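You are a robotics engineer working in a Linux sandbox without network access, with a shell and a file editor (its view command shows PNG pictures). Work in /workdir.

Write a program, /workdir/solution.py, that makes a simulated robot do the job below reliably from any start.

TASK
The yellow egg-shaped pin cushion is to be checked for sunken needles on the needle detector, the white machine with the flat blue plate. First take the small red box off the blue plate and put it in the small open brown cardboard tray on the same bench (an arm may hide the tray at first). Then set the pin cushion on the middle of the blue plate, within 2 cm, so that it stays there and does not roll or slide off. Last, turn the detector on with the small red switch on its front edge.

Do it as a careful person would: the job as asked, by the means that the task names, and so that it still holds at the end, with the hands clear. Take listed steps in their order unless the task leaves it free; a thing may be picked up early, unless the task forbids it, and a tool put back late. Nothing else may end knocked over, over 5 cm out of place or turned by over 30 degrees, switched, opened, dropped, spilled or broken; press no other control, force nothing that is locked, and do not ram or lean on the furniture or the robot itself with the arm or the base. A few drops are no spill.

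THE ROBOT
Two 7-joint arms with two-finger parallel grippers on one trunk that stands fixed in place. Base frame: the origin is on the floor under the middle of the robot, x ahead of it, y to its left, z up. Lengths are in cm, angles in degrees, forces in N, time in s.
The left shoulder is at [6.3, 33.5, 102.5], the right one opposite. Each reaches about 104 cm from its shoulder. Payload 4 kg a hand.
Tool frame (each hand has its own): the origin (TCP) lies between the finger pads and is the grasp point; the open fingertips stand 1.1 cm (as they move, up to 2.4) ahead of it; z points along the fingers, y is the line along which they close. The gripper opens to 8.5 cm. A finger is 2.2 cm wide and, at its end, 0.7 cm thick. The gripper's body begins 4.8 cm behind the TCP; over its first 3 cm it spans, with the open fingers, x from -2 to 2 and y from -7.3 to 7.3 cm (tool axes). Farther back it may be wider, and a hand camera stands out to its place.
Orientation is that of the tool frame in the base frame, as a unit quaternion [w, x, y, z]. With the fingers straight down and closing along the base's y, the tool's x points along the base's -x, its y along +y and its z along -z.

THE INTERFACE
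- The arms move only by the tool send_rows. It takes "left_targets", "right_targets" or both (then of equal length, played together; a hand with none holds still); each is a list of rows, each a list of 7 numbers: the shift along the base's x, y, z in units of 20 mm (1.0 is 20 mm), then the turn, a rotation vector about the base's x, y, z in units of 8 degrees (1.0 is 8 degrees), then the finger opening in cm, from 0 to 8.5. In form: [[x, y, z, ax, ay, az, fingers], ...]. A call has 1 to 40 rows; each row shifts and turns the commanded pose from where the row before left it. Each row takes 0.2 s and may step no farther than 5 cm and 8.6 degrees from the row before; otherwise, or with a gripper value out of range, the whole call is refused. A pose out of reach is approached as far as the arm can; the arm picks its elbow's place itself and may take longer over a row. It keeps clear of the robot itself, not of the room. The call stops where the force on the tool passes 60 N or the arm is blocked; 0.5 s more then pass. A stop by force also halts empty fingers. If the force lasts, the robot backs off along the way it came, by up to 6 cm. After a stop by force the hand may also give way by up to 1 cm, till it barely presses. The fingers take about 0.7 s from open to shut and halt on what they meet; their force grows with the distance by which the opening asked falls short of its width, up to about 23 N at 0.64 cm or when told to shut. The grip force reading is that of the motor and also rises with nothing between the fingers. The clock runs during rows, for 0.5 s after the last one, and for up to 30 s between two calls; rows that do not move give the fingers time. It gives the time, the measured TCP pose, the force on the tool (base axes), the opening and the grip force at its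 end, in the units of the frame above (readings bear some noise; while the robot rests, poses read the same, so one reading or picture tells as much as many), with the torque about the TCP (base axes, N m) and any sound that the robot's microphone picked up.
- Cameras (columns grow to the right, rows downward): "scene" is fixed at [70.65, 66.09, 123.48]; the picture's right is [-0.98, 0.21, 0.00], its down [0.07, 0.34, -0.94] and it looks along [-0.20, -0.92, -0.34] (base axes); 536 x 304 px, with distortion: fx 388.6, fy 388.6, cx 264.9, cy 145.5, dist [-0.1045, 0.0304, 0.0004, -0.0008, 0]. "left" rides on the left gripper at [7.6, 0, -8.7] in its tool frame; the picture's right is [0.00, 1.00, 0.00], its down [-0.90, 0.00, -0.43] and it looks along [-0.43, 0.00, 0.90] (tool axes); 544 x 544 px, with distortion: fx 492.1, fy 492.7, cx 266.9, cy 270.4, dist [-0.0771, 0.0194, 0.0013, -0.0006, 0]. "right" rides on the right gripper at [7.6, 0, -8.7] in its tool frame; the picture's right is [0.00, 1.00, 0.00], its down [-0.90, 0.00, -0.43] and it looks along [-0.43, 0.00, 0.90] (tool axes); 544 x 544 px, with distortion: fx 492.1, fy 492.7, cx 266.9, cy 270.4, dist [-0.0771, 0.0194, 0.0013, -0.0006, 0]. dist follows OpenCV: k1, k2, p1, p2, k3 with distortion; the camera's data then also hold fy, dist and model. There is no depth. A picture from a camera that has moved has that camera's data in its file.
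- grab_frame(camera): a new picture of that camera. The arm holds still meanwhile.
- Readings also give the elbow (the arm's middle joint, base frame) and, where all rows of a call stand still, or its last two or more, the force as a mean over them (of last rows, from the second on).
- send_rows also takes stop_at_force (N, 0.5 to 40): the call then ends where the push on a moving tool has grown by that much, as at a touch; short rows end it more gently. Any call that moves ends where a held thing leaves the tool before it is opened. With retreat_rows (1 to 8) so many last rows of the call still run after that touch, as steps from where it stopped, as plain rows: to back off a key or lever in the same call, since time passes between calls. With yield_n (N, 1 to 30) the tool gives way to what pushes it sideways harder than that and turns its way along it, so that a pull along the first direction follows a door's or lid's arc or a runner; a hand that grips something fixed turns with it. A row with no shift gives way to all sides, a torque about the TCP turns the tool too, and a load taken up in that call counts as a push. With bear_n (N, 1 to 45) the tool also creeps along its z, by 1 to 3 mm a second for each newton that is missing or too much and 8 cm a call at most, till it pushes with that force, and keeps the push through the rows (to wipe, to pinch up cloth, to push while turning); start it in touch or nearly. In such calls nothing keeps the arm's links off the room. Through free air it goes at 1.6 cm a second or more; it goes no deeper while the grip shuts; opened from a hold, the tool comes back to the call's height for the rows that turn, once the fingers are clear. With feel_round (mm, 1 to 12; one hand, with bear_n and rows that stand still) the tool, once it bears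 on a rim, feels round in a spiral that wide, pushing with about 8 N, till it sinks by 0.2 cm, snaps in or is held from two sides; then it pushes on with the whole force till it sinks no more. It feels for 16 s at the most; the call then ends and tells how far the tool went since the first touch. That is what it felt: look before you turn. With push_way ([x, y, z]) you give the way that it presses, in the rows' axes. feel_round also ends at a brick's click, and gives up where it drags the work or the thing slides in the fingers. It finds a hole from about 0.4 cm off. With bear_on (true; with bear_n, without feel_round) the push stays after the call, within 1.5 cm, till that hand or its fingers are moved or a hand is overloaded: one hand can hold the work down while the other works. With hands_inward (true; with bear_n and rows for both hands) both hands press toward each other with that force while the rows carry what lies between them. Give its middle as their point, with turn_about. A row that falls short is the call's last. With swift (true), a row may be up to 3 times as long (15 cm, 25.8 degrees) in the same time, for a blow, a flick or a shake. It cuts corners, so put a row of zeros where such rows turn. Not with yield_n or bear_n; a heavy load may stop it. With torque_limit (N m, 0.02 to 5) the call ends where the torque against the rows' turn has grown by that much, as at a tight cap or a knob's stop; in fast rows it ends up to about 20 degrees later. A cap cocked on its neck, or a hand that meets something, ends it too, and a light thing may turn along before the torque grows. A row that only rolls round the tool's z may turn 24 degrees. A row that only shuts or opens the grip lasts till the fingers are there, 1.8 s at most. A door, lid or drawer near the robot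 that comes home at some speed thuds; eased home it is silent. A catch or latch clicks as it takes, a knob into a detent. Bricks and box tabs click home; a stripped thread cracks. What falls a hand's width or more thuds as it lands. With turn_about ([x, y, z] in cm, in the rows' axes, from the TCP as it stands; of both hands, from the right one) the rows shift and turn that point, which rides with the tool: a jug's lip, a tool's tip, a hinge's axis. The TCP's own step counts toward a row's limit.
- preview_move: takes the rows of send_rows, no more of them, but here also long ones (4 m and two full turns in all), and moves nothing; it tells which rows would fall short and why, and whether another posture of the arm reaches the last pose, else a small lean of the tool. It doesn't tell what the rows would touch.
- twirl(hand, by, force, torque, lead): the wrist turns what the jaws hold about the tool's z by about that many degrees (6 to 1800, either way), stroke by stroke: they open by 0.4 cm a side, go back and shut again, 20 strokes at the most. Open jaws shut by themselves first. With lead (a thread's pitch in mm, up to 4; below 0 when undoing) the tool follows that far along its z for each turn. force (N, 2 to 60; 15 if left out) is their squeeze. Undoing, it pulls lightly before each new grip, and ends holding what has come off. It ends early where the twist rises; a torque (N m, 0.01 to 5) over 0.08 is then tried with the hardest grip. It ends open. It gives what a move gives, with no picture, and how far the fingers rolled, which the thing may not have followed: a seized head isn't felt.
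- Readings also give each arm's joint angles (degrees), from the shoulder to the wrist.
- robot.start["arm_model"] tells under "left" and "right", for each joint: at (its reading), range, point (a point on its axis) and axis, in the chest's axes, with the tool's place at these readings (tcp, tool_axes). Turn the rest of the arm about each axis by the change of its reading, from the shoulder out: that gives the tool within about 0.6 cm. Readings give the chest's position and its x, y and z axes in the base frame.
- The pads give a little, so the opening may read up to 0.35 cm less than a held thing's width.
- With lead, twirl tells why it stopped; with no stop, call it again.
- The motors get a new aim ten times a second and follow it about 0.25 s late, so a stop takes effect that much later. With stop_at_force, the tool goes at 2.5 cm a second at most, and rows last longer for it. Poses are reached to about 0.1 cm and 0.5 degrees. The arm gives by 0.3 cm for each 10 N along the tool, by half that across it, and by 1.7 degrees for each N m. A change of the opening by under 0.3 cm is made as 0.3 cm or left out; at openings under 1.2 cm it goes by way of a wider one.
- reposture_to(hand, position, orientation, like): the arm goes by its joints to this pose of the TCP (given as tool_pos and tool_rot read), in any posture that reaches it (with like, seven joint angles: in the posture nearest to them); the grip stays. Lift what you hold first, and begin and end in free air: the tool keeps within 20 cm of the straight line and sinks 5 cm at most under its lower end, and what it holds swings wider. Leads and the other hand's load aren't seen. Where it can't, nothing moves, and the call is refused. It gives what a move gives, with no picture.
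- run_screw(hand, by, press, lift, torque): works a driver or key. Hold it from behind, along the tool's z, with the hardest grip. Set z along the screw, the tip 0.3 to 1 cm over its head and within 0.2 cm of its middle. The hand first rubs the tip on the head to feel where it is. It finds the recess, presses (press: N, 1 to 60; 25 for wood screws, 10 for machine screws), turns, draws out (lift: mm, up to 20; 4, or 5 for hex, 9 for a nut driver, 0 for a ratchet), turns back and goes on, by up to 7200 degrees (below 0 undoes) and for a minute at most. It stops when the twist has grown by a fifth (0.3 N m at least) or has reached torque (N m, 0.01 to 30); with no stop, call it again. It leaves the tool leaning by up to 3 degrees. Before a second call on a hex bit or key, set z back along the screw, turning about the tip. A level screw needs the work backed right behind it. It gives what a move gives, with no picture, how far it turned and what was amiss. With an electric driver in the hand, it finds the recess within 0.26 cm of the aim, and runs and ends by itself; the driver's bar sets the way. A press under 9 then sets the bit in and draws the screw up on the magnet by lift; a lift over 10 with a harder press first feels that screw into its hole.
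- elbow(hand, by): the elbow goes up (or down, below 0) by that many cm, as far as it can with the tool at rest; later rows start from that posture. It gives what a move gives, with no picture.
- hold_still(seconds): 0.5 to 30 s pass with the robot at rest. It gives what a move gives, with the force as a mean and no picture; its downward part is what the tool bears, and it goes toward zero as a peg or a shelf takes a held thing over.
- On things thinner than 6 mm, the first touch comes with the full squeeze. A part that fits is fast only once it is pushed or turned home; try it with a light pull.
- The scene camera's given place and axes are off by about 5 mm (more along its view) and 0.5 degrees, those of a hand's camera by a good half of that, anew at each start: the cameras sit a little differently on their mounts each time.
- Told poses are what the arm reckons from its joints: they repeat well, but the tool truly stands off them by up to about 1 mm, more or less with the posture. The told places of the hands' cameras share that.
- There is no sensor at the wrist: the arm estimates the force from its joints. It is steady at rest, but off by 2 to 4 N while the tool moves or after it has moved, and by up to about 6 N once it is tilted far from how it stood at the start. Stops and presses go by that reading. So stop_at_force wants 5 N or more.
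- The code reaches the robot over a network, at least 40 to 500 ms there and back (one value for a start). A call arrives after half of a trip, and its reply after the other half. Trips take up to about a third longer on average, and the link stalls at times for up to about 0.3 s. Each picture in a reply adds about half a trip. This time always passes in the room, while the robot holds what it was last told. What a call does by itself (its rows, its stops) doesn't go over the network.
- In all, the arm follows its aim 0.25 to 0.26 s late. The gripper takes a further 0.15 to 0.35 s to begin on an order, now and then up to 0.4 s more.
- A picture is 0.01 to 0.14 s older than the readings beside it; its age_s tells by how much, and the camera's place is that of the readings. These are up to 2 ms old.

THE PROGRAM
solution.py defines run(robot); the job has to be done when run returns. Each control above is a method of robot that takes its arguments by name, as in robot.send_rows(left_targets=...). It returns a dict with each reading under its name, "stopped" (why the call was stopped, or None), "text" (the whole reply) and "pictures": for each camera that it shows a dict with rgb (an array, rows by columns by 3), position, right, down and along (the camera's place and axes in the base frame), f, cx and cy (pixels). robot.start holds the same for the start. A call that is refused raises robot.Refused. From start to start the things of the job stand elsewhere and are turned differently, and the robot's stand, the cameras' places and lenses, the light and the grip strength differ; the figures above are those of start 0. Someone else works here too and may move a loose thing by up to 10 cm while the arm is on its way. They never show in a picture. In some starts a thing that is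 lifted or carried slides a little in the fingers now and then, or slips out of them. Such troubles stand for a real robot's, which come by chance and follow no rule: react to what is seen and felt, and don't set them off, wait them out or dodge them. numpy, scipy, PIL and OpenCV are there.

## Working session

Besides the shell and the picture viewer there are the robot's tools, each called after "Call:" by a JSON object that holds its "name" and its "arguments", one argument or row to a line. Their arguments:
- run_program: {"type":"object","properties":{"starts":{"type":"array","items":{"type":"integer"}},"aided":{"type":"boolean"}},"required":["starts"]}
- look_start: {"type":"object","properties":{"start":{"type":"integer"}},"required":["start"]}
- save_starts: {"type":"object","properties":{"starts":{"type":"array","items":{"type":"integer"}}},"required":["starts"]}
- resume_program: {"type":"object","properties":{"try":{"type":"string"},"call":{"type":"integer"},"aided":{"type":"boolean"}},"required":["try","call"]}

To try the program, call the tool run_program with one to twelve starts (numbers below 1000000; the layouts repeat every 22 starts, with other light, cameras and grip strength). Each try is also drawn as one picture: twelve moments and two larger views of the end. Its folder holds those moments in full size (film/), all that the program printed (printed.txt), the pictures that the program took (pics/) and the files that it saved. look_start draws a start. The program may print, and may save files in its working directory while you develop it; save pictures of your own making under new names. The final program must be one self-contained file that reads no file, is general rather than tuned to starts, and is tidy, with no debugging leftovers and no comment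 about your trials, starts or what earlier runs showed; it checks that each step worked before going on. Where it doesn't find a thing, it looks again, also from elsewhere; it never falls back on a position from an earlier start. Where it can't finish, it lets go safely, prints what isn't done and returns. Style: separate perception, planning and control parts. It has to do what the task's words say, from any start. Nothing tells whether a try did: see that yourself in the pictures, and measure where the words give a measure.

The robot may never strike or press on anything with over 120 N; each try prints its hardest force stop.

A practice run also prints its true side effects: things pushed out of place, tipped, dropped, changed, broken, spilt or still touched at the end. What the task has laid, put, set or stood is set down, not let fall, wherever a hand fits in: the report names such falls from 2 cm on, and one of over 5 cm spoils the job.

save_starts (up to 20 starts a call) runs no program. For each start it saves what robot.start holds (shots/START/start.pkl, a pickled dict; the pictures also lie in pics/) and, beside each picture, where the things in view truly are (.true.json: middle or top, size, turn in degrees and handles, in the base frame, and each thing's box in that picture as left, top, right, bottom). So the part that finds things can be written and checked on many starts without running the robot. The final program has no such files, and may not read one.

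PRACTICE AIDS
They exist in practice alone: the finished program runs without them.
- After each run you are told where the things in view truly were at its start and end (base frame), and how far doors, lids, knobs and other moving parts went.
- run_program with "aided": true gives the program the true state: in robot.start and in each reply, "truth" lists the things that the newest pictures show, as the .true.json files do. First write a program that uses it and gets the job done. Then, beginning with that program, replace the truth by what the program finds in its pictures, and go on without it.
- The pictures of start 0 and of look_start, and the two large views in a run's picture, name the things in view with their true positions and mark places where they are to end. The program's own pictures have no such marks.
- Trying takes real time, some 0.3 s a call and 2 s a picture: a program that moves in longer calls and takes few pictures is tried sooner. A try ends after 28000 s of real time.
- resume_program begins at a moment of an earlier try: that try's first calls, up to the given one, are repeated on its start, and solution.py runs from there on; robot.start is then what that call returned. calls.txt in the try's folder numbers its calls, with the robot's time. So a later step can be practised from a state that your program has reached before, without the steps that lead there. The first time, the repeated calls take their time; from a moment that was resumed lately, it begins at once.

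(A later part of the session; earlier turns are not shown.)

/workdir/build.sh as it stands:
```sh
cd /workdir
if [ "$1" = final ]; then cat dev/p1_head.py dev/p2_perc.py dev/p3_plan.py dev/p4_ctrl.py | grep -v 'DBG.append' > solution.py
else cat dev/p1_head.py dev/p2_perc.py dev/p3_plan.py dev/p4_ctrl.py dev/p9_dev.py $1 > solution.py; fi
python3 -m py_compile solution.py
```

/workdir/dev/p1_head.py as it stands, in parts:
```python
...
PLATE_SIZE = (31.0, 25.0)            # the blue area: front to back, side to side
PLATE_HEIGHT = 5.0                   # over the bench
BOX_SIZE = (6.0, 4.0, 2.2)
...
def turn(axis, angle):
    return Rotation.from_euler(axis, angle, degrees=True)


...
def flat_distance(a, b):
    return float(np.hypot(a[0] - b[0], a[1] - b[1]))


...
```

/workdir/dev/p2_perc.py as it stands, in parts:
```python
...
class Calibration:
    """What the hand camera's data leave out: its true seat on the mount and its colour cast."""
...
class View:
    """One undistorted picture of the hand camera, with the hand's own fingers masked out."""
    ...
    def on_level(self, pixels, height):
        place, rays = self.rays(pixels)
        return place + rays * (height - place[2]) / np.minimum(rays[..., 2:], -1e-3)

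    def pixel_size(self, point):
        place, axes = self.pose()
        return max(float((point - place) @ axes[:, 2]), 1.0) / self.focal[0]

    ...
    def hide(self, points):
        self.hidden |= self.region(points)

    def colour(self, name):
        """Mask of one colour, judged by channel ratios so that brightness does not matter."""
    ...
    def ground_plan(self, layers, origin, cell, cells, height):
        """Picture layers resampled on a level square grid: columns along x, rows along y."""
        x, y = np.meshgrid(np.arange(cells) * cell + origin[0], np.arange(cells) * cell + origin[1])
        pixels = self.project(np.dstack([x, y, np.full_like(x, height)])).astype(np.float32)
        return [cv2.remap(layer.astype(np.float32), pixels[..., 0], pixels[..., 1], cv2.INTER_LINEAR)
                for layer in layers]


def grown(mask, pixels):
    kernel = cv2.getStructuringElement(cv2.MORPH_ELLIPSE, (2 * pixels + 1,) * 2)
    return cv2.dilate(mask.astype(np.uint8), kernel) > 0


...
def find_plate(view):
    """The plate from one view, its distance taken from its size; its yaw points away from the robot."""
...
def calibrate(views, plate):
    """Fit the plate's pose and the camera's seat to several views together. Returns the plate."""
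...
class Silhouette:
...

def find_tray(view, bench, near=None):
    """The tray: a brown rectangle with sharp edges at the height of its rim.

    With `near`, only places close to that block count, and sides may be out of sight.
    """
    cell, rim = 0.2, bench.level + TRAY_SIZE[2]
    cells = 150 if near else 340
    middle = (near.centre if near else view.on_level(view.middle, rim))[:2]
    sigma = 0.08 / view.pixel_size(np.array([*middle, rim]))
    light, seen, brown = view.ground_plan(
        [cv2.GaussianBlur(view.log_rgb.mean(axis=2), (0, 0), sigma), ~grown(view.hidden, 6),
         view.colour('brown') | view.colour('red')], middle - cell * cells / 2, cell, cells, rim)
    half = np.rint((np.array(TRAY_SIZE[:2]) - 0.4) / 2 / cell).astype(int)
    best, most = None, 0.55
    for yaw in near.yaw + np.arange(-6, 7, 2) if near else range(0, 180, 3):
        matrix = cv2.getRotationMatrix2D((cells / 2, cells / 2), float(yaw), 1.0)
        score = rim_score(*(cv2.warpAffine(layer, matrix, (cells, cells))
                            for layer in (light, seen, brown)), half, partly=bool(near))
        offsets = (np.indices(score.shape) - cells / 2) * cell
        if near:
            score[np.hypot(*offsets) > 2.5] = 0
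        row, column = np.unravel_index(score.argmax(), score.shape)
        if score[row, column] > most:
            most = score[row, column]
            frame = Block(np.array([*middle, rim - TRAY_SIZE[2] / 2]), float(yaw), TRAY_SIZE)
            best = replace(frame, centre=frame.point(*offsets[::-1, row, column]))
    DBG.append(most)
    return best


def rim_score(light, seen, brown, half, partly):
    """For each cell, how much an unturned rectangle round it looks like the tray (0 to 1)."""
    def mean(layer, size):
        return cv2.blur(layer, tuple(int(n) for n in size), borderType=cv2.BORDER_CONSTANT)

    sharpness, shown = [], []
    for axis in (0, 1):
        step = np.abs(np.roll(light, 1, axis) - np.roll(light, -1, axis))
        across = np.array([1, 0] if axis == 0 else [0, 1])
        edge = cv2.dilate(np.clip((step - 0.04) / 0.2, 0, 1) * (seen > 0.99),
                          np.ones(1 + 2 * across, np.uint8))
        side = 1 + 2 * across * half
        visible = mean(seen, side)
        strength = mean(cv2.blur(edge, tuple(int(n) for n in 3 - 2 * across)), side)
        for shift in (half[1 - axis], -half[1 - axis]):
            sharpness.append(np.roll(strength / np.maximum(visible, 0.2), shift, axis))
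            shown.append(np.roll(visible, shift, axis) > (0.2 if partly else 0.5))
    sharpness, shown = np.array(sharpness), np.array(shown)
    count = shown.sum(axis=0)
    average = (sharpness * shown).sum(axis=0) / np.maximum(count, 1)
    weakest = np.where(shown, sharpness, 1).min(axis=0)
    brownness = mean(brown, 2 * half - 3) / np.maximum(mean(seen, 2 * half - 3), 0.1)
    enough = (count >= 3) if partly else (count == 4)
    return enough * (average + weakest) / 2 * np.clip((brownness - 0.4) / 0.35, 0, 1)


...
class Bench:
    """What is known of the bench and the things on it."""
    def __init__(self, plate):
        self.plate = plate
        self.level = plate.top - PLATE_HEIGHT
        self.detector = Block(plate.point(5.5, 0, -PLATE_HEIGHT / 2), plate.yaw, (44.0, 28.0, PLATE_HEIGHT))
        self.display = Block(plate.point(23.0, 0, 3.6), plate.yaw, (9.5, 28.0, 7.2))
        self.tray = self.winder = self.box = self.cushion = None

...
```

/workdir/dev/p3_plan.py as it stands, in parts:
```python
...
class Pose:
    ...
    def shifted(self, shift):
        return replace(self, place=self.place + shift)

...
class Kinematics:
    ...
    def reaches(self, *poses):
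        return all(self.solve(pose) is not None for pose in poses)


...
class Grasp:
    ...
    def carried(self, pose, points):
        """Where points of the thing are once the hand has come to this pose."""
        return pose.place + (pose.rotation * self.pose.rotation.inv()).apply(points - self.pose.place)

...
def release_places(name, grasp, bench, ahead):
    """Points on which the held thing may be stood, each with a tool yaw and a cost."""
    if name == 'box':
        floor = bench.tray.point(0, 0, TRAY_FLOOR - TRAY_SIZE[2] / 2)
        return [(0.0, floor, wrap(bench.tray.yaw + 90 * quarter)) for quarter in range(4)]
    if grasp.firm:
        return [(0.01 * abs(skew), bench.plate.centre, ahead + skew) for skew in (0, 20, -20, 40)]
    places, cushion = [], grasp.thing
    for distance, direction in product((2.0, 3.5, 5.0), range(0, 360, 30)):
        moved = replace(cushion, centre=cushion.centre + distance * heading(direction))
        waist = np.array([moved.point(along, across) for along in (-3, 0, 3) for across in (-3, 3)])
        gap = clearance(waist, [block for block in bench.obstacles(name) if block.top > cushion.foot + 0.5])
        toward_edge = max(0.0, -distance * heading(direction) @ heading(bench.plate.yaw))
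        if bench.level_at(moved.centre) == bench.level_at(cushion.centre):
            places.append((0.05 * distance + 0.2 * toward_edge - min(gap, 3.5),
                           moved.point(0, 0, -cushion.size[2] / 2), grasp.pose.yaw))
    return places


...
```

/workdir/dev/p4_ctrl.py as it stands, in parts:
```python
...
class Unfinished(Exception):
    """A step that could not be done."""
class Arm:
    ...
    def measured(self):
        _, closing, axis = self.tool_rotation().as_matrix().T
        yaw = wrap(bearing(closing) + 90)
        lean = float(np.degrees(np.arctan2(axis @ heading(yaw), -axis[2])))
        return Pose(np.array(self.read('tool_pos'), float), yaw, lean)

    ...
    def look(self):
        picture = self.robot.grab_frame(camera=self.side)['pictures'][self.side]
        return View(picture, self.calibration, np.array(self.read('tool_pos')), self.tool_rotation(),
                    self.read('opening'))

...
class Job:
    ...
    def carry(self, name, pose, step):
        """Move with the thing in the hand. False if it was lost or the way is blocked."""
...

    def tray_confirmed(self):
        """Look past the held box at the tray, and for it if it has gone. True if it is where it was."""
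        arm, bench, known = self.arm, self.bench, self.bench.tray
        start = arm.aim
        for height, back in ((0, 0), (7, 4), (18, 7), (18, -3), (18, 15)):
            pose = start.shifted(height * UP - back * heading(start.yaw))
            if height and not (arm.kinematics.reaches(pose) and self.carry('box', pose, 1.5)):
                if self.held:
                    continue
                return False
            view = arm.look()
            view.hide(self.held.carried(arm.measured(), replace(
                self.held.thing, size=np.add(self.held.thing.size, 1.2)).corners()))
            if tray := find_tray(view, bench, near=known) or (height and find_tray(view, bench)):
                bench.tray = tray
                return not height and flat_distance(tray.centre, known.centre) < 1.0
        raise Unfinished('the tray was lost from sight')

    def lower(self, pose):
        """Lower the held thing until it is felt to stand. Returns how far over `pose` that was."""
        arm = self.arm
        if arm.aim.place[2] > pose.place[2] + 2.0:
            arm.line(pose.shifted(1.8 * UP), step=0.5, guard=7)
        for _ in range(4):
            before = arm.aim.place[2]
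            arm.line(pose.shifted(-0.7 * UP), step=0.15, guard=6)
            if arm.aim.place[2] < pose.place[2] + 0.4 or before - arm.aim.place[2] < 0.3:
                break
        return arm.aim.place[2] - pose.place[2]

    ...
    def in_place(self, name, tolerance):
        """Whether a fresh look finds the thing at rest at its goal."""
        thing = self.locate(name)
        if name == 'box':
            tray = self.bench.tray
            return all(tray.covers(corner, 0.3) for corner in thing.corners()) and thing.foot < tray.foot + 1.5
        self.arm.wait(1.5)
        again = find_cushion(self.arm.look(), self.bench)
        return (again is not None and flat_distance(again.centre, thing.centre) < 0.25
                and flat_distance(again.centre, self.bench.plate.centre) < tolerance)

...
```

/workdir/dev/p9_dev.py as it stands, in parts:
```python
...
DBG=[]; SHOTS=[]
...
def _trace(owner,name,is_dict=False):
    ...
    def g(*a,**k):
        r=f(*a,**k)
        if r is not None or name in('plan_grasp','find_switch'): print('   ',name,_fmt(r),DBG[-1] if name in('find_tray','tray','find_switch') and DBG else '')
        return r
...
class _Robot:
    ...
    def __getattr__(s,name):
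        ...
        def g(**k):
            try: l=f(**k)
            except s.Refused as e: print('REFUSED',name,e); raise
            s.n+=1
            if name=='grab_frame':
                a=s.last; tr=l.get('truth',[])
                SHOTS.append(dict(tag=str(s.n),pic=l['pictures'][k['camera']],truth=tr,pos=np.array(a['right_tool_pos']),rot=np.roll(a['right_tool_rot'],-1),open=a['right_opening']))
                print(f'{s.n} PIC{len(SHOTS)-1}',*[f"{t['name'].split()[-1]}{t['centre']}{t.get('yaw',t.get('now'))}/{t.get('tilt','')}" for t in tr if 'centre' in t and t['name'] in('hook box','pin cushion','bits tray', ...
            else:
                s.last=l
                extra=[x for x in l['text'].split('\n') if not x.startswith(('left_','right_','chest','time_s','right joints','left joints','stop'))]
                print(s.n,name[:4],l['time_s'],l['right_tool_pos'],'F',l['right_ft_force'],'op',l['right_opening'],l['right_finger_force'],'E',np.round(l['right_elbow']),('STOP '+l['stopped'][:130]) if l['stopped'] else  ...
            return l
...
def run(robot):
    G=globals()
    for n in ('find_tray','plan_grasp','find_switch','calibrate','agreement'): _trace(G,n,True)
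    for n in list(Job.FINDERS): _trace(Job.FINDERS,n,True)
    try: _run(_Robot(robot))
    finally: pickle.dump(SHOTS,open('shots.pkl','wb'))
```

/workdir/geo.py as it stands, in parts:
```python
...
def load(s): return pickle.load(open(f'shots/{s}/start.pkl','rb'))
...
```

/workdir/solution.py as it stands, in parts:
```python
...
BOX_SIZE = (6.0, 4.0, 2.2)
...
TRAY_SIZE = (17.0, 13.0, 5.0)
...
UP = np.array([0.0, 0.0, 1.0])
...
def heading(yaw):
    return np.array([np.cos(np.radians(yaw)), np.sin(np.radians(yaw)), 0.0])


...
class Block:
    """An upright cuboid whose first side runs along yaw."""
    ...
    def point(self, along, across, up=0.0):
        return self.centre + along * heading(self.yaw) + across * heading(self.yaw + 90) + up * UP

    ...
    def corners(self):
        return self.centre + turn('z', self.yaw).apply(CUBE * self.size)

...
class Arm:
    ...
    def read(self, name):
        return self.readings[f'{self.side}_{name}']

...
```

View /workdir/v/a.png

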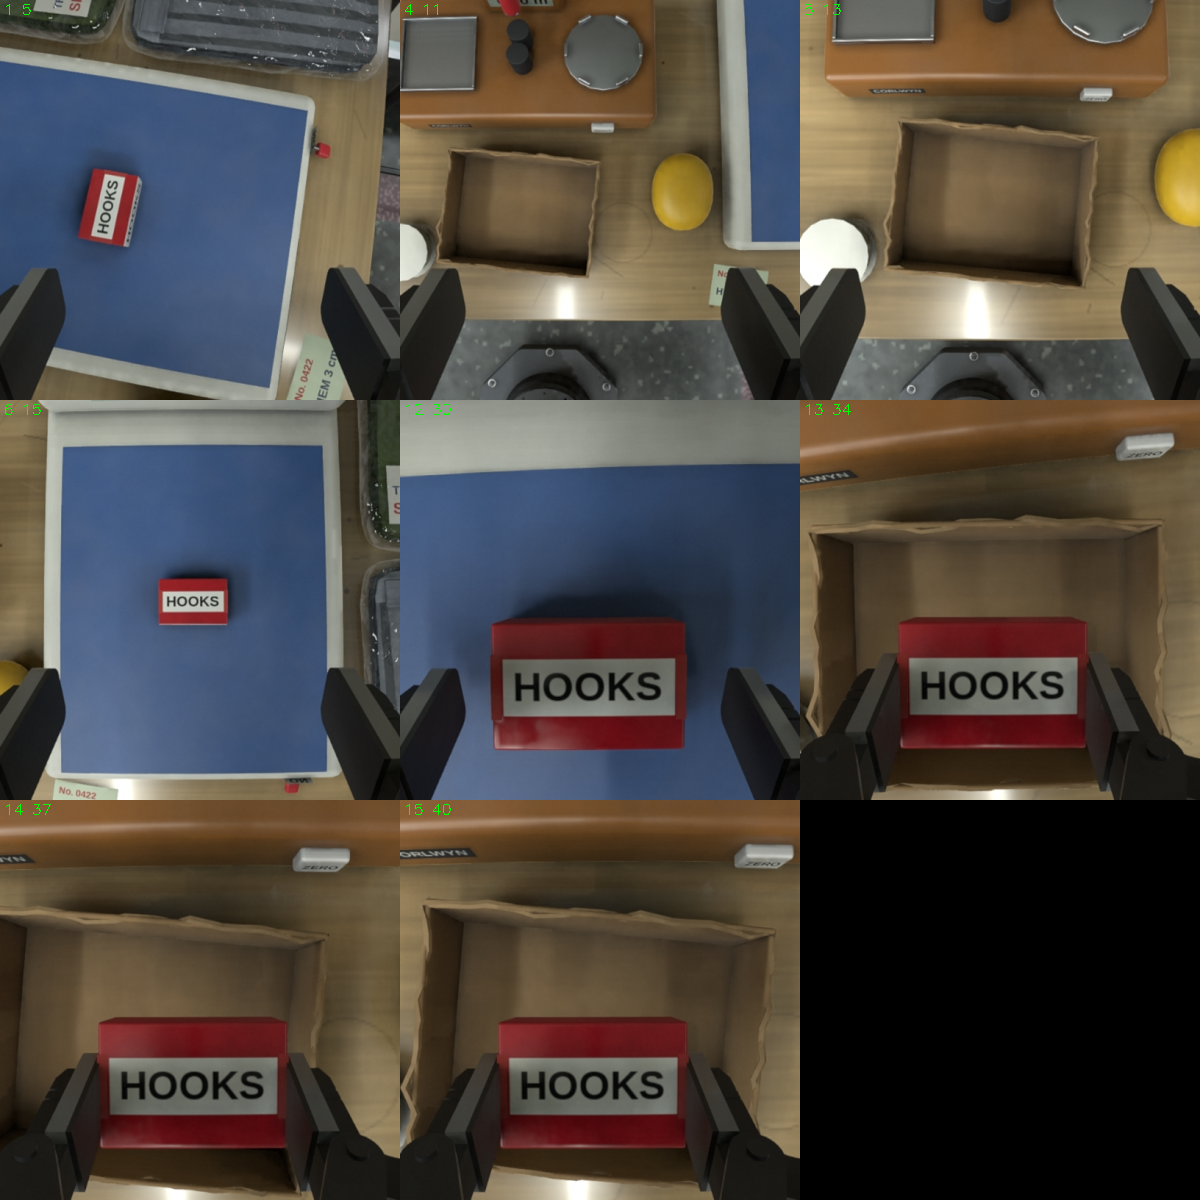

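```bash
cd /workdir && cat dev/t_cal.py && cat > dev/lib.py <<'E'
import sys,pickle,time
sys.path.insert(0,'/workdir')
from solution import *
import solution
def mk(s,cal): return View(s['pic'],cal,s['pos'],Rotation.from_quat(s['rot']),s['open'])
def th(s,n):
    for t in s['truth']:
        if t['name']==n and 'centre' in t: return t
def setup(run):
    S=pickle.load(open(run+'/shots.pkl','rb')); cal=Calibration()
    V=[mk(s,cal) for s in S[:4]]
    B=Bench(calibrate(V,find_plate(V[0])))
    return S,cal,B
E
python3 - <<'E'
p='/workdir/dev/p2_perc.py';s=open(p).read()
a=s.index('def find_tray');b=s.index('def rim_score')
s=s[:a]+'''def tray_scores(view, middle, cells, yaws, sides):
    """For each yaw, the best place for the tray on a grid round `middle`, with its score."""
    cell, rim = 0.2, middle[2] + TRAY_SIZE[2] / 2
    sigma = 0.08 / view.pixel_size(np.array([*middle[:2], rim]))
    layers = view.ground_plan(
        [cv2.GaussianBlur(view.log_rgb.mean(axis=2), (0, 0), sigma), ~grown(view.hidden, 6),
         view.colour('brown') | view.colour('red')], middle[:2] - cell * cells / 2, cell, cells, rim)
    half = np.rint((np.array(TRAY_SIZE[:2]) - 0.4) / 2 / cell).astype(int)
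    offsets = (np.indices((cells, cells))[::-1] - cells / 2) * cell
    for yaw in yaws:
        matrix = cv2.getRotationMatrix2D((cells / 2, cells / 2), float(yaw), 1.0)
        turned = (cv2.warpAffine(layer, matrix, (cells, cells)) for layer in layers)
        yield Block(middle, float(yaw), TRAY_SIZE), offsets, rim_score(*turned, half, sides)


def find_tray(view, bench):
    """The tray: a brown rectangle with four sharp edges at the height of its rim."""
    middle = view.on_level(view.middle, bench.level + TRAY_SIZE[2]) - TRAY_SIZE[2] / 2 * UP
    best, most = None, 0.55
    for frame, offsets, score in tray_scores(view, middle, 340, range(0, 180, 3), sides=4):
        if score.max() > most:
            most = score.max()
            best = replace(frame, centre=frame.point(*offsets.reshape(2, -1)[:, score.argmax()]))
    DBG.append(most)
    return best


def shows_tray(view, tray):
    """Whether a close view, which may leave out a side, still shows the tray in this place."""
    DBG.append([max(score[np.hypot(*offsets) < 0.7].max() for _, offsets, score in tray_scores(view, tray.centre, 150, tray.yaw + np.array([-2, 0, 2]), sides=3))])
    return any(score[np.hypot(*offsets) < 0.7].max() > 0.5 for _, offsets, score in
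               tray_scores(view, tray.centre, 150, tray.yaw + np.array([-2, 0, 2]), sides=3))


'''+s[b:]
s=s.replace("def rim_score(light, seen, brown, half, partly):","def rim_score(light, seen, brown, half, sides):")
s=s.replace("(0.2 if partly else 0.5)","(0.5 if sides == 4 else 0.2)")
s=s.replace("""    enough = (count >= 3) if partly else (count == 4)
    return enough *""","""    return (count >= sides) *""")
s=s.replace('"""For each yaw, the best place for the tray on a grid round `middle`, with its score."""','"""For each yaw: a frame at `middle`, a grid of offsets in it, and how well the tray fits at each."""')
open(p,'w').write(s)
E
sed -i "s/for n in ('find_tray','plan_grasp'/for n in ('find_tray','shows_tray','plan_grasp'/; s/name in('find_tray','tray','find_switch')/name in('find_tray','shows_tray','tray','find_switch')/" dev/p9_dev.py
bash build.sh; cat > dev/t_tray.py <<'E'
from lib import *
for run,idx in (('runs/006_start8',(13,14,15,17)),('runs/006_start0',(9,))):
    S,cal,B=setup(run)
    for i in idx:
        s=S[i];v=mk(s,cal);t=th(s,'bits tray');b=th(s,'hook box')
        v.hide(Block(np.array(b['centre'])+[0,-.2,.2],b['yaw'],np.add(BOX_SIZE,1.2)).corners())
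        T=Block(np.array(t['centre'])+[0,-.3,.2],t['yaw'],TRAY_SIZE)
        shows_tray(v,T);print(i,b['centre'],DBG[-1])
        for d in (1.5,2.5,4,7,10):
            o=[]
            for a in range(0,360,30):
                shows_tray(v,replace(T,centre=T.centre+d*heading(a)));o.append(DBG[-1][0])
            print('  ',d,np.array(o))
E
python3 dev/t_tray.py; grep -n PIC runs/006_start0/printed.txt | cut -c1-150
```

```text
import sys,pickle,time
exec(open('dev/p1_head.py').read()+open('dev/p2_perc.py').read()); DBG=[]
np.set_printoptions(precision=2,suppress=True,linewidth=200)
def th(s,n,key='centre'):
    for t in s['truth']:
        if t['name']==n and key in t: return t
def mk(s,cal): return View(s['pic'],cal,s['pos'],Rotation.from_quat(s['rot']),s['open'])
def setup(run,pr=True):
    S=pickle.load(open(run+'/shots.pkl','rb')); cal=Calibration()
    V=[mk(s,cal) for s in S[:4]]
    p=find_plate(V[0]); P=calibrate(V,p)
    if pr: print(run,'first',p.centre,'cal',P.centre,round(P.yaw,2),'true',th(S[0],'needle detector plate','top')['top'],cal.mount,cal.cast,[round(float(np.mean(edge_misfit(v,plate_edge(v)[0],P))),3) for v in V if plate_edge(v)], 'cap',find_switch(V,P))
    return S,cal,V,Bench(P)
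if __name__=='__main__':
  for run in sys.argv[1:]:
    S,cal,V,B=setup(run)
    # free size
    edges=[(v,plate_edge(v)[0]) for v in V if plate_edge(v)]
    def mf(x):
        cal.mount=x[4:10]; b=Block(x[:3],x[3],(x[10],x[11],0))
        return np.concatenate([edge_misfit(v,e,b) for v,e in edges]+[x[4:10]*0.4])
    r=least_squares(mf,[*B.plate.centre,B.plate.yaw,*cal.mount,31,25],loss='soft_l1',f_scale=.15); print('  free',r.x,np.std(r.fun))
13 [66.0, -6.8, 87.8] [np.float64(0.8947795728842418)]
   1.5 [0.67 0.7  0.59 0.62 0.53 0.59 0.72 0.47 0.84 0.9  0.51 0.54]
   2.5 [0.73 0.   0.   0.53 0.   0.   0.32 0.14 0.   0.9  0.   0.27]
   4 [0.66 0.   0.   0.49 0.   0.   0.29 0.   0.   0.68 0.   0.28]
   7 [0.31 0.   0.   0.4  0.   0.   0.   0.   0.   0.34 0.   0.  ]
   10 [0.   0.   0.   0.37 0.   0.   0.   0.   0.   0.   0.   0.  ]
14 [65.8, -9.2, 87.9] [np.float64(0.8752732078234355)]
   1.5 [0.   0.   0.65 0.73 0.67 0.   0.   0.   0.55 0.56 0.51 0.  ]
   2.5 [0.   0.   0.   0.49 0.   0.   0.   0.22 0.41 0.51 0.35 0.31]
   4 [0.   0.   0.   0.36 0.   0.   0.   0.25 0.17 0.4  0.25 0.36]
   7 [0.   0.   0.   0.3  0.   0.   0.   0.   0.   0.34 0.   0.2 ]
   10 [0.   0.   0.   0.   0.   0.   0.   0.   0.   0.27 0.   0.  ]
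15 [65.6, -6.8, 87.9] [np.float64(0.8365442454814911)]
   1.5 [0.6  0.62 0.32 0.64 0.68 0.73 0.65 0.51 0.9  0.88 0.27 0.46]
   2.5 [0.59 0.24 0.   0.55 0.49 0.3  0.31 0.14 0.84 0.89 0.   0.28]
   4 [0.59 0.   0.   0.41 0.   0.   0.3  0.   0.   0.59 0.   0.  ]
   7 [0.22 0.   0.   0.27 0.   0.   0.   0.   0.   0.   0.   0.  ]
   10 [0.12 0.   0.   0.   0.   0.   0.   0.   0.   0.   0.   0.  ]
17 [65.4, -6.8, 87.9] [np.float64(0.7916790246963501)]
   1.5 [0.57 0.57 0.3  0.48 0.6  0.63 0.56 0.52 0.61 0.66 0.27 0.43]
   2.5 [0.6  0.23 0.   0.41 0.3  0.29 0.3  0.15 0.56 0.69 0.   0.3 ]
   4 [0.61 0.   0.   0.29 0.   0.   0.3  0.   0.   0.   0.   0.19]
   7 [0.21 0.   0.   0.17 0.   0.   0.   0.   0.   0.   0.   0.  ]
   10 [0.13 0.   0.   0.   0.   0.   0.   0.   0.   0.   0.   0.  ]
9 [56.2, -0.7, 87.6] [np.float64(0.7537704706192017)]
   1.5 [0.   0.62 0.57 0.58 0.78 0.77 0.   0.52 0.42 0.32 0.28 0.  ]
   2.5 [0.   0.56 0.52 0.32 0.32 0.54 0.47 0.   0.   0.29 0.25 0.  ]
   4 [0.   0.64 0.   0.3  0.31 0.17 0.25 0.   0.   0.35 0.   0.  ]
   7 [0.   0.19 0.   0.   0.   0.   0.23 0.   0.   0.35 0.   0.  ]
   10 [0.   0.   0.   0.   0.   0.   0.17 0.   0.   0.   0.   0.  ]
3:3 PIC0 box[73.5, -40.0, 84.1]-90.0/0 cushion[61.9, -15.9, 80.7]5.0/0 switch[54.9, -50.0, 80.1]-0.0/
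5:5 PIC1 box[73.5, -40.0, 84.1]-90.0/0 cushion[61.9, -15.9, 80.7]5.0/0 switch[54.9, -50.0, 80.1]-0.0/
7:7 PIC2 box[73.5, -40.0, 84.1]-90.0/0 cushion[61.9, -15.9, 80.7]5.0/0 switch[54.9, -50.0, 80.1]-0.0/
9:9 PIC3 box[73.5, -40.0, 84.1]-90.0/0 cushion[61.9, -15.9, 80.7]5.0/0 switch[54.9, -50.0, 80.1]-0.0/
18:11 PIC4 box[73.5, -40.0, 84.1]-90.0/0 cushion[61.9, -15.9, 80.7]5.0/0 tray[56.3, -0.6, 80.5]-170.0/0
22:13 PIC5 box[73.5, -40.0, 84.1]-90.0/0 cushion[61.9, -15.9, 80.7]5.0/0 tray[56.3, -0.6, 80.5]-170.0/0
26:15 PIC6 box[73.5, -40.0, 84.1]-90.0/0 cushion[61.9, -15.9, 80.7]5.0/0 switch[54.9, -50.0, 80.1]-0.0/
30:17 PIC7 box[73.5, -40.0, 84.1]-90.0/0 cushion[61.9, -15.9, 80.7]5.0/0
35:20 PIC8 box[73.5, -40.0, 84.1]-90.0/0 cushion[61.9, -15.9, 80.7]5.0/0
40:24 PIC9 box[56.2, -0.7, 87.6]-168.0/0 cushion[61.9, -15.9, 80.7]5.0/0 tray[56.3, -0.6, 80.5]-170.0/0
47:30 PIC10 box[56.2, -0.6, 79.4]-168.0/0 cushion[61.9, -15.9, 80.7]5.0/0 tray[56.3, -0.6, 80.5]-170.0/0
53:32 PIC11 box[56.2, -0.6, 79.4]-168.0/0 cushion[61.9, -15.9, 80.7]5.0/0 tray[56.3, -0.6, 80.5]-170.0/0
57:34 PIC12 box[56.2, -0.6, 79.4]-168.0/0 cushion[61.9, -15.9, 80.7]5.0/0 tray[56.3, -0.6, 80.5]-170.0/0
62:37 PIC13 box[56.2, -0.6, 79.4]-168.0/0 cushion[61.9, -15.9, 80.7]5.0/0 tray[56.3, -0.6, 80.5]-170.0/0
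73:47 PIC14 box[56.2, -0.6, 79.4]-168.0/0 cushion[73.0, -40.0, 85.7]-96.0/0 switch[54.9, -50.0, 80.1]-0.0/
76:49 PIC15 box[56.2, -0.6, 79.4]-168.0/0 cushion[73.0, -40.0, 85.7]-96.0/0 switch[54.9, -50.0, 80.1]-0.0/
79:51 PIC16 box[56.2, -0.6, 79.4]-168.0/0 cushion[73.0, -40.0, 85.7]-96.0/0 switch[54.9, -50.0, 80.1]-0.0/ tray[56.3, -0.6, 80.5]-170.0/0
81:53 PIC17 box[56.2, -0.6, 79.4]-168.0/0 cushion[73.0, -40.0, 85.7]-96.0/0 switch[54.9, -50.0, 80.1]-0.0/
93:64 PIC18 box[56.2, -0.6, 79.4]-168.0/0 cushion[73.0, -40.0, 85.7]-96.0/0 switch[54.9, -50.0, 81.5]49.8/
95:66 PIC19 box[56.2, -0.6, 79.4]-168.0/0 cushion[73.0, -40.0, 85.7]-96.0/0 switch[54.9, -50.0, 81.5]49.8/
99:68 PIC20 box[56.2, -0.6, 79.4]-168.0/0 cushion[73.0, -40.0, 85.7]-96.0/0 switch[54.9, -50.0, 81.5]49.8/
102:70 PIC21 box[56.2, -0.6, 79.4]-168.0/0 cushion[73.0, -40.0, 85.7]-96.0/0 switch[54.9, -50.0, 81.5]49.8/
```

```bash
cd /workdir && python3 - <<'E'
p='dev/p2_perc.py';s=open(p).read()
s=s.replace("score[np.hypot(*offsets) < 0.7].max() > 0.5","score[np.hypot(*offsets) < 0.7].max() > 0.68")
s=s.replace("""        self.level = plate.top - PLATE_HEIGHT
""","""        self.level = plate.top - PLATE_HEIGHT
        self.goal = plate.point(PLATE_COVERED / 2, 0)
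""")
open(p,'w').write(s)
p='dev/p1_head.py';s=open(p).read()
s=s.replace("""PLATE_HEIGHT = 5.0 ""","""PLATE_COVERED = 0.8                  # of its back edge, by the white housing
PLATE_HEIGHT = 5.0 """)
open(p,'w').write(s)
p='dev/p3_plan.py';s=open(p).read()
s=s.replace("(0.01 * abs(skew), bench.plate.centre, ahead + skew)","(0.01 * abs(skew), bench.goal, ahead + skew)")
open(p,'w').write(s)
p='dev/p4_ctrl.py';s=open(p).read()
s=s.replace("flat_distance(again.centre, self.bench.plate.centre) < tolerance","flat_distance(again.centre, self.bench.goal) < tolerance")
a=s.index("    def tray_confirmed");b=s.index("    def lower(")
s=s[:a]+'''    def look_past_box(self):
        view, box = self.arm.look(), self.held.thing
        view.hide(self.held.carried(self.arm.measured(), replace(box, size=np.add(box.size, 1.2)).corners()))
        return view

    def tray_confirmed(self):
        """True if the tray is still under the held box. In doubt, find it anew from higher up."""
        arm, known, start = self.arm, self.bench.tray, self.arm.aim
        if shows_tray(self.look_past_box(), known):
            return True
        for ahead, aside, height in ((-7, 0, 14), (-9, 0, 21), (-9, 9, 21), (-9, -9, 21), (2, 0, 21), (-18, 0, 21)):
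            pose = start.shifted(turn('z', start.yaw).apply([ahead, aside, height]))
            if not arm.kinematics.reaches(pose):
                continue
            if not self.carry('box', pose, 1.5):
                return False
            if tray := find_tray(self.look_past_box(), self.bench):
                self.bench.tray = tray
                return flat_distance(tray.centre, known.centre) < 1.0 and self.carry('box', start, 1.5)
        raise Unfinished('the tray was lost from sight')

'''+s[b:]
open(p,'w').write(s)
E
bash build.sh; cat > brief.sh <<'E'
# brief.sh RUN : key lines
grep -E "STOP|REFUSED|^The |^No |^Stopped|^Done|plan_grasp|agreement|shows_tray|find_switch|heard|Error|Traceback" $1/printed.txt | sed -E 's/stopped in row ([0-9]+) \(right hand\): the force on the tool changed.*/touch r\1/; s/np.float64//g; s/([0-9]\.[0-9]{2})[0-9]+/\1/g' | cut -c1-170
E
```

```text
(no output)
```

Call:
{"name": "run_program", "arguments": {
  "starts": [1,2,3,4,5,6,7,8],
  "aided": true
}}

```text
start 1: the program ran to its end; ended at 212 s after 73 calls; force stops 0; side effects: none; picture: runs/007_start1/film.png
truly, at the start (base frame, cm): hook box middle [73.5, -40.0, 84.1], turned -90.0 degrees; bits tray top [60.8, -1.1, 78.5], turned -83.0 degrees; pin cushion middle [55.5, -17.6, 80.7], turned 84.0 degrees; needle detector plate top [73.5, -40.0, 83.0], turned -90.0 degrees; needle detector power switch middle [54.9, -50.0, 80.1], turned to -0.0 degrees (shut 0.0, open 50.0); jacket on a hanger middle [22.6, -72.1, 109.1], turned -92.0 degrees; jacket on a hanger middle [14.6, -72.2, 109.1], turned -89.0 degrees; skirt on a hanger middle [8.6, -72.1, 112.9], turned -90.0 degrees; bits tray middle [60.8, -1.1, 80.5], turned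 -83.0 degrees; skirt on a hanger middle [2.7, -72.0, 112.9], turned -88.0 degrees; empty spool middle [56.0, 13.0, 79.2], turned -90.0 degrees; work ticket middle [51.5, -28.0, 78.1], its own corners [[49.5, -24.2, 78.0], [48.5, -31.1, 78.0], [53.5, -31.8, 78.0], [54.5, -24.9, 78.0]], 100% lying open; bagged skirt middle [64.0, -69.0, 79.6], turned -87.0 degrees; shirt button middle [54.3, 20.8, 78.5], turned -43.0 degrees; ribbon winder zero key middle [70.7, -11.0, 81.0], slid to -0.0 (shut 0.0, open 0.4)
truly, at the end (base frame, cm): hook box middle [60.7, -1.1, 79.4], turned -81.0 degrees; bits tray top [60.8, -1.1, 78.5], turned -83.0 degrees; pin cushion middle [73.8, -39.9, 85.7], turned 72.0 degrees; needle detector plate top [73.5, -40.0, 83.0], turned -90.0 degrees; needle detector power switch middle [54.9, -50.0, 81.5], turned to 49.4 degrees (shut 0.0, open 50.0); needle detector middle [78.5, -40.0, 84.2], turned -90.0 degrees; sixth row fourth notion drawer middle [98.7, -33.7, 117.0], slid to 0.0 (shut 0.0, open 12.8); sixth row fifth notion drawer middle [98.7, -47.5, 117.0], slid to 0.0 (shut 0.0, open 12.8); fifth row fourth notion drawer middle [98.7, -33.7, 126.3], slid to 0.0 (shut 0.0, open 12.8); fifth row fifth notion drawer middle [98.7, -47.5, 126.3], slid to 0.0 (shut 0.0, open 12.8); sixth row third notion drawer middle [98.7, -19.9, 117.0], slid to 0.0 (shut 0.0, open 12.8); sixth row sixth notion drawer middle [98.7, -61.3, 117.0], slid to 0.0 (shut 0.0, open 12.8); work ticket middle [51.5, -28.0, 78.1], its own corners [[49.5, -24.2, 78.0], [48.5, -31.1, 78.0], [53.5, -31.8, 78.0], [54.5, -24.9, 78.0]], 100% lying open; take-up turntable middle [78.5, -11.0, 83.9], turned to 0.0 degrees (shut 0.0, open 360.0); ribbon winder zero key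 middle [70.7, -11.0, 81.0], slid to -0.0 (shut 0.0, open 0.4); fifth row third notion drawer middle [98.7, -19.9, 126.3], slid to 0.0 (shut 0.0, open 12.8)
truly, parts that move: needle detector power switch turns from 0 (shut) to 50 (open) degrees: -0 at the start, -0 to 49.4 on the way, 49.4 at the end; ribbon winder zero key slides from 0 (shut) to 4 (open) mm: -0 at the start, -0 to -0 on the way, -0 at the end; take-up turntable turns from 0 (shut) to 360 (open) degrees: 0 at the start, 0 to 0 on the way, 0 at the end; sixth row fourth notion drawer slides from 0 (shut) to 128 (open) mm: 0 at the start, 0 to 0 on the way, 0 at the end; sixth row fifth notion drawer slides from 0 (shut) to 128 (open) mm: 0 at the start, 0 to 0 on the way, 0 at the end; sixth row third notion drawer slides from 0 (shut) to 128 (open) mm: 0 at the start, 0 to 0 on the way, 0 at the end; ribbon winder crank turns from 0 (shut) to 360 (open) degrees: 0 at the start, 0 to 0 on the way, 0 at the end; fifth row fourth notion drawer slides from 0 (shut) to 128 (open) mm: 0 at the start, 0 to 0 on the way, 0 at the end
hion[73.8, -39.9, 85.7]72.0/0 switch[54.9, -50.0, 80.1]-0.0/
Done: set the pin cushion on the middle of the plate.
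53 repo 148.0 [49.0, -37.13, 93.7] F [0.6, -0.8, 0.3] op 8.53 0.0 E [ 17. -15. 139.]  
54 PIC17 box[60.7, -1.1, 79.4]-81.0/0 cushion[73.8, -39.9, 85.7]72.0/0 switch[54.9, -50.0, 80.1]-0.0/ tray[60.8, -1.1, 80.5]-83.0/0
55 repo 158.9 [53.18, -45.18, 93.11] F [0.9, -0.8, -0.5] op 8.53 0.0 E [ 23. -30. 141.]  
56 PIC18 box[60.7, -1.1, 79.4]-81.0/0 cushion[73.8, -39.9, 85.7]72.0/0 switch[54.9, -50.0, 80.1]-0.0/
    find_switch (array([ 54.77, -50.08,  80.  ]), False) (np.float64(0.15926510006275374), np.float64(1.2225373761280338))
57 send 161.2 [53.18, -45.17, 93.13] F [1.1, -0.8, -0.5] op 3.19 0.0 E [ 23. -30. 141.]  
58 repo 163.6 [50.62, -50.11, 89.82] F [0.8, 0.0, 0.8] op 3.19 0.0 E [ 25. -32. 140.]  
59 send 168.0 [54.02, -50.14, 81.56] F [-0.1, -0.4, 0.0] op 3.19 0.1 E [ 32. -34. 135.]  
60 send 169.9 [54.0, -50.07, 81.58] F [-0.7, 2.1, -0.2] op 1.39 18.3 E [ 32. -34. 135.]  
61 send 173.5 [55.2, -50.04, 83.16] F [4.8, 2.8, -1.4] op 1.39 18.4 E [ 43. -31. 122.]  
62 send 176.0 [55.2, -50.05, 83.18] F [2.6, -0.7, 2.5] op 3.16 0.0 E [ 43. -31. 122.]  ['heard: click']
63 send 177.4 [54.11, -50.08, 85.32] F [1.5, -0.1, 1.4] op 3.16 0.0 E [ 42. -30. 124.]  
64 send 179.7 [50.63, -50.16, 91.92] F [1.5, -1.2, 0.1] op 3.16 0.0 E [ 28. -29. 138.]  
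65 send 181.9 [50.63, -50.15, 91.94] F [1.6, -1.1, 0.3] op 8.53 0.1 E [ 28. -29. 138.]  
66 repo 193.1 [49.02, -42.05, 92.8] F [-0.7, -1.1, 0.8] op 8.53 0.0 E [ 20. -16. 139.]  
67 PIC19 box[60.7, -1.1, 79.4]-81.0/0 cushion[73.8, -39.9, 85.7]72.0/0 switch[54.9, -50.0, 81.5]49.4/
68 repo 204.8 [53.25, -50.11, 92.24] F [0.2, -0.4, -0.4] op 8.53 0.1 E [ 25. -32. 140.]  
69 PIC20 box[60.7, -1.1, 79.4]-81.0/0 cushion[73.8, -39.9, 85.7]72.0/0 switch[54.9, -50.0, 81.5]49.4/
    find_switch (array([ 54.77, -50.06,  81.86]), True) (np.float64(0.31437536611007116), np.float64(0.8880158513870338))
Done: turn the detector on.
70 repo 208.2 [70.23, -39.9, 107.66] F [-0.5, -0.8, -0.8] op 8.53 0.0 E [ 27. -29. 139.]  
71 PIC21 box[60.7, -1.1, 79.4]-81.0/0 cushion[73.8, -39.9, 85.7]72.0/0 switch[54.9, -50.0, 81.5]49.4/
    cushion B[ 73.95 -39.93  85.88] 160 [9.  7.  5.5] 
72 hold 211.4 [70.23, -39.93, 107.66] F [-0.4, -0.7, -0.7] op 8.47 0.0 E [ 27. -29. 139.]  
73 PIC22 box[60.7, -1.1, 79.4]-81.0/0 cushion[73.8, -39.9, 85.7]72.0/0 switch[54.9, -50.0, 81.5]49.4/
Done: make sure that the pin cushion has stayed in place.

start 2: the program ran to its end; ended at 228 s after 96 calls; force stops 0; side effects: none; picture: runs/007_start2/film.png
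truly, at the start (base frame, cm): hook box middle [78.5, -40.0, 84.1], turned -90.0 degrees; bits tray top [63.9, -0.5, 78.5], turned -3.0 degrees; pin cushion middle [58.9, -17.7, 80.7], turned 102.0 degrees; needle detector plate top [78.5, -40.0, 83.0], turned -90.0 degrees; needle detector power switch middle [59.9, -50.0, 80.1], turned to -0.0 degrees (shut 0.0, open 50.0); jacket on a hanger middle [27.7, -72.1, 109.1], turned -92.0 degrees; jacket on a hanger middle [19.6, -72.2, 109.1], turned -89.0 degrees; skirt on a hanger middle [13.6, -72.1, 112.9], turned -90.0 degrees; bits tray middle [63.9, -0.5, 80.5], turned -3.0 degrees; skirt on a hanger middle [7.7, -72.0, 112.9], turned -88.0 degrees; empty spool middle [61.0, 13.0, 79.2], turned -90.0 degrees; work ticket middle [56.5, -28.0, 78.1], its own corners [[54.5, -24.2, 78.0], [53.5, -31.1, 78.0], [58.5, -31.8, 78.0], [59.5, -24.9, 78.0]], 100% lying open; shirt button middle [59.3, 20.8, 78.5], turned -43.0 degrees; skirt on a hanger middle [2.4, -72.1, 112.9], turned -90.0 degrees; blazer button middle [62.7, 20.8, 78.5], turned -60.0 degrees
truly, at the end (base frame, cm): hook box middle [64.2, -0.6, 79.4], turned -3.0 degrees; bits tray top [63.9, -0.5, 78.5], turned -3.0 degrees; pin cushion middle [78.5, -39.9, 85.7], turned 86.0 degrees; needle detector plate top [78.5, -40.0, 83.0], turned -90.0 degrees; needle detector power switch middle [59.9, -50.0, 81.5], turned to 49.7 degrees (shut 0.0, open 50.0); needle detector middle [83.5, -40.0, 84.2], turned -90.0 degrees; sixth row fourth notion drawer middle [103.7, -33.7, 117.0], slid to 0.0 (shut 0.0, open 12.8); sixth row fifth notion drawer middle [103.7, -47.5, 117.0], slid to 0.0 (shut 0.0, open 12.8); fifth row fourth notion drawer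 middle [103.7, -33.7, 126.3], slid to 0.0 (shut 0.0, open 12.8); fifth row fifth notion drawer middle [103.7, -47.5, 126.3], slid to 0.0 (shut 0.0, open 12.8); sixth row third notion drawer middle [103.7, -19.9, 117.0], slid to 0.0 (shut 0.0, open 12.8); work ticket middle [56.5, -28.0, 78.1], its own corners [[54.5, -24.2, 78.0], [53.5, -31.1, 78.0], [58.5, -31.8, 78.0], [59.5, -24.9, 78.0]], 100% lying open; sixth row sixth notion drawer middle [103.7, -61.3, 117.0], slid to 0.0 (shut 0.0, open 12.8); take-up turntable middle [83.5, -11.0, 83.9], turned to 0.0 degrees (shut 0.0, open 360.0); ribbon winder zero key middle [75.7, -11.0, 81.0], slid to -0.0 (shut 0.0, open 0.4); fifth row third notion drawer middle [103.7, -19.9, 126.3], slid to 0.0 (shut 0.0, open 12.8)
truly, parts that move: needle detector power switch turns from 0 (shut) to 50 (open) degrees: -0 at the start, -0 to 49.7 on the way, 49.7 at the end; ribbon winder zero key slides from 0 (shut) to 4 (open) mm: -0 at the start, -0 to -0 on the way, -0 at the end; take-up turntable turns from 0 (shut) to 360 (open) degrees: 0 at the start, 0 to 0 on the way, 0 at the end; sixth row fourth notion drawer slides from 0 (shut) to 128 (open) mm: 0 at the start, 0 to 0 on the way, 0 at the end; sixth row fifth notion drawer slides from 0 (shut) to 128 (open) mm: 0 at the start, 0 to 0 on the way, 0 at the end; sixth row third notion drawer slides from 0 (shut) to 128 (open) mm: 0 at the start, 0 to 0 on the way, 0 at the end; ribbon winder crank turns from 0 (shut) to 360 (open) degrees: 0 at the start, 0 to 0 on the way, 0 at the end; fifth row fourth notion drawer slides from 0 (shut) to 128 (open) mm: 0 at the start, 0 to 0 on the way, 0 at the end
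8.5, -39.9, 85.7]86.0/0 switch[59.9, -50.0, 80.1]-0.0/
Done: set the pin cushion on the middle of the plate.
76 repo 170.6 [53.9, -37.04, 93.71] F [3.1, -1.6, 2.0] op 8.51 0.2 E [ 20. -15. 138.]  
77 PIC25 box[64.2, -0.6, 79.4]-3.0/0 cushion[78.5, -39.9, 85.7]86.0/0 switch[59.9, -50.0, 80.1]-0.0/ tray[63.9, -0.5, 80.5]-3.0/0
78 repo 180.4 [58.04, -45.14, 93.13] F [0.4, 0.4, 1.3] op 8.51 0.1 E [ 26. -30. 139.]  
79 PIC26 box[64.2, -0.6, 79.4]-3.0/0 cushion[78.5, -39.9, 85.7]86.0/0 switch[59.9, -50.0, 80.1]-0.0/
    find_switch (array([ 59.67, -50.11,  79.95]), False) (np.float64(0.0954660240269511), np.float64(1.0122693394394209))
80 send 182.3 [58.03, -45.13, 93.1] F [0.4, 0.4, 1.3] op 3.15 0.1 E [ 26. -30. 139.]  
81 repo 184.3 [55.53, -50.15, 89.83] F [0.3, 0.3, 0.6] op 3.15 0.2 E [ 27. -33. 139.]  
82 send 188.7 [58.97, -50.11, 81.45] F [1.9, 0.0, 1.4] op 3.15 0.1 E [ 33. -36. 134.]  
83 send 190.6 [58.98, -50.06, 81.48] F [0.9, 2.1, 0.7] op 1.41 18.8 E [ 33. -36. 134.]  
84 send 194.1 [60.04, -50.05, 83.07] F [1.2, 3.2, -3.3] op 1.41 19.1 E [ 44. -34. 119.]  
85 send 196.4 [60.04, -50.05, 83.09] F [0.0, 0.6, 0.2] op 3.15 0.0 E [ 45. -34. 119.]  ['heard: click']
86 send 197.6 [59.03, -50.11, 85.17] F [0.2, -0.4, -0.6] op 3.15 0.1 E [ 44. -34. 121.]  
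87 send 199.7 [55.52, -50.07, 91.83] F [0.7, -0.4, -0.2] op 3.15 0.1 E [ 30. -30. 137.]  
88 send 201.3 [55.54, -50.11, 91.8] F [1.3, 0.2, 0.7] op 8.51 0.1 E [ 30. -30. 137.]  
89 repo 211.5 [53.98, -42.04, 92.78] F [2.1, -1.4, 1.2] op 8.51 0.1 E [ 23. -17. 138.]  
90 PIC27 box[64.2, -0.6, 79.4]-3.0/0 cushion[78.5, -39.9, 85.7]86.0/0 switch[59.9, -50.0, 81.5]49.7/ tray[63.9, -0.5, 80.5]-3.0/0
91 repo 222.1 [58.14, -50.12, 92.16] F [-0.5, -0.6, 0.5] op 8.51 0.1 E [ 28. -32. 138.]  
92 PIC28 box[64.2, -0.6, 79.4]-3.0/0 cushion[78.5, -39.9, 85.7]86.0/0 switch[59.9, -50.0, 81.5]49.7/
    find_switch (array([ 59.74, -50.07,  81.81]), True) (np.float64(0.1325383154921356), np.float64(1.03513005225892))
Done: turn the detector on.
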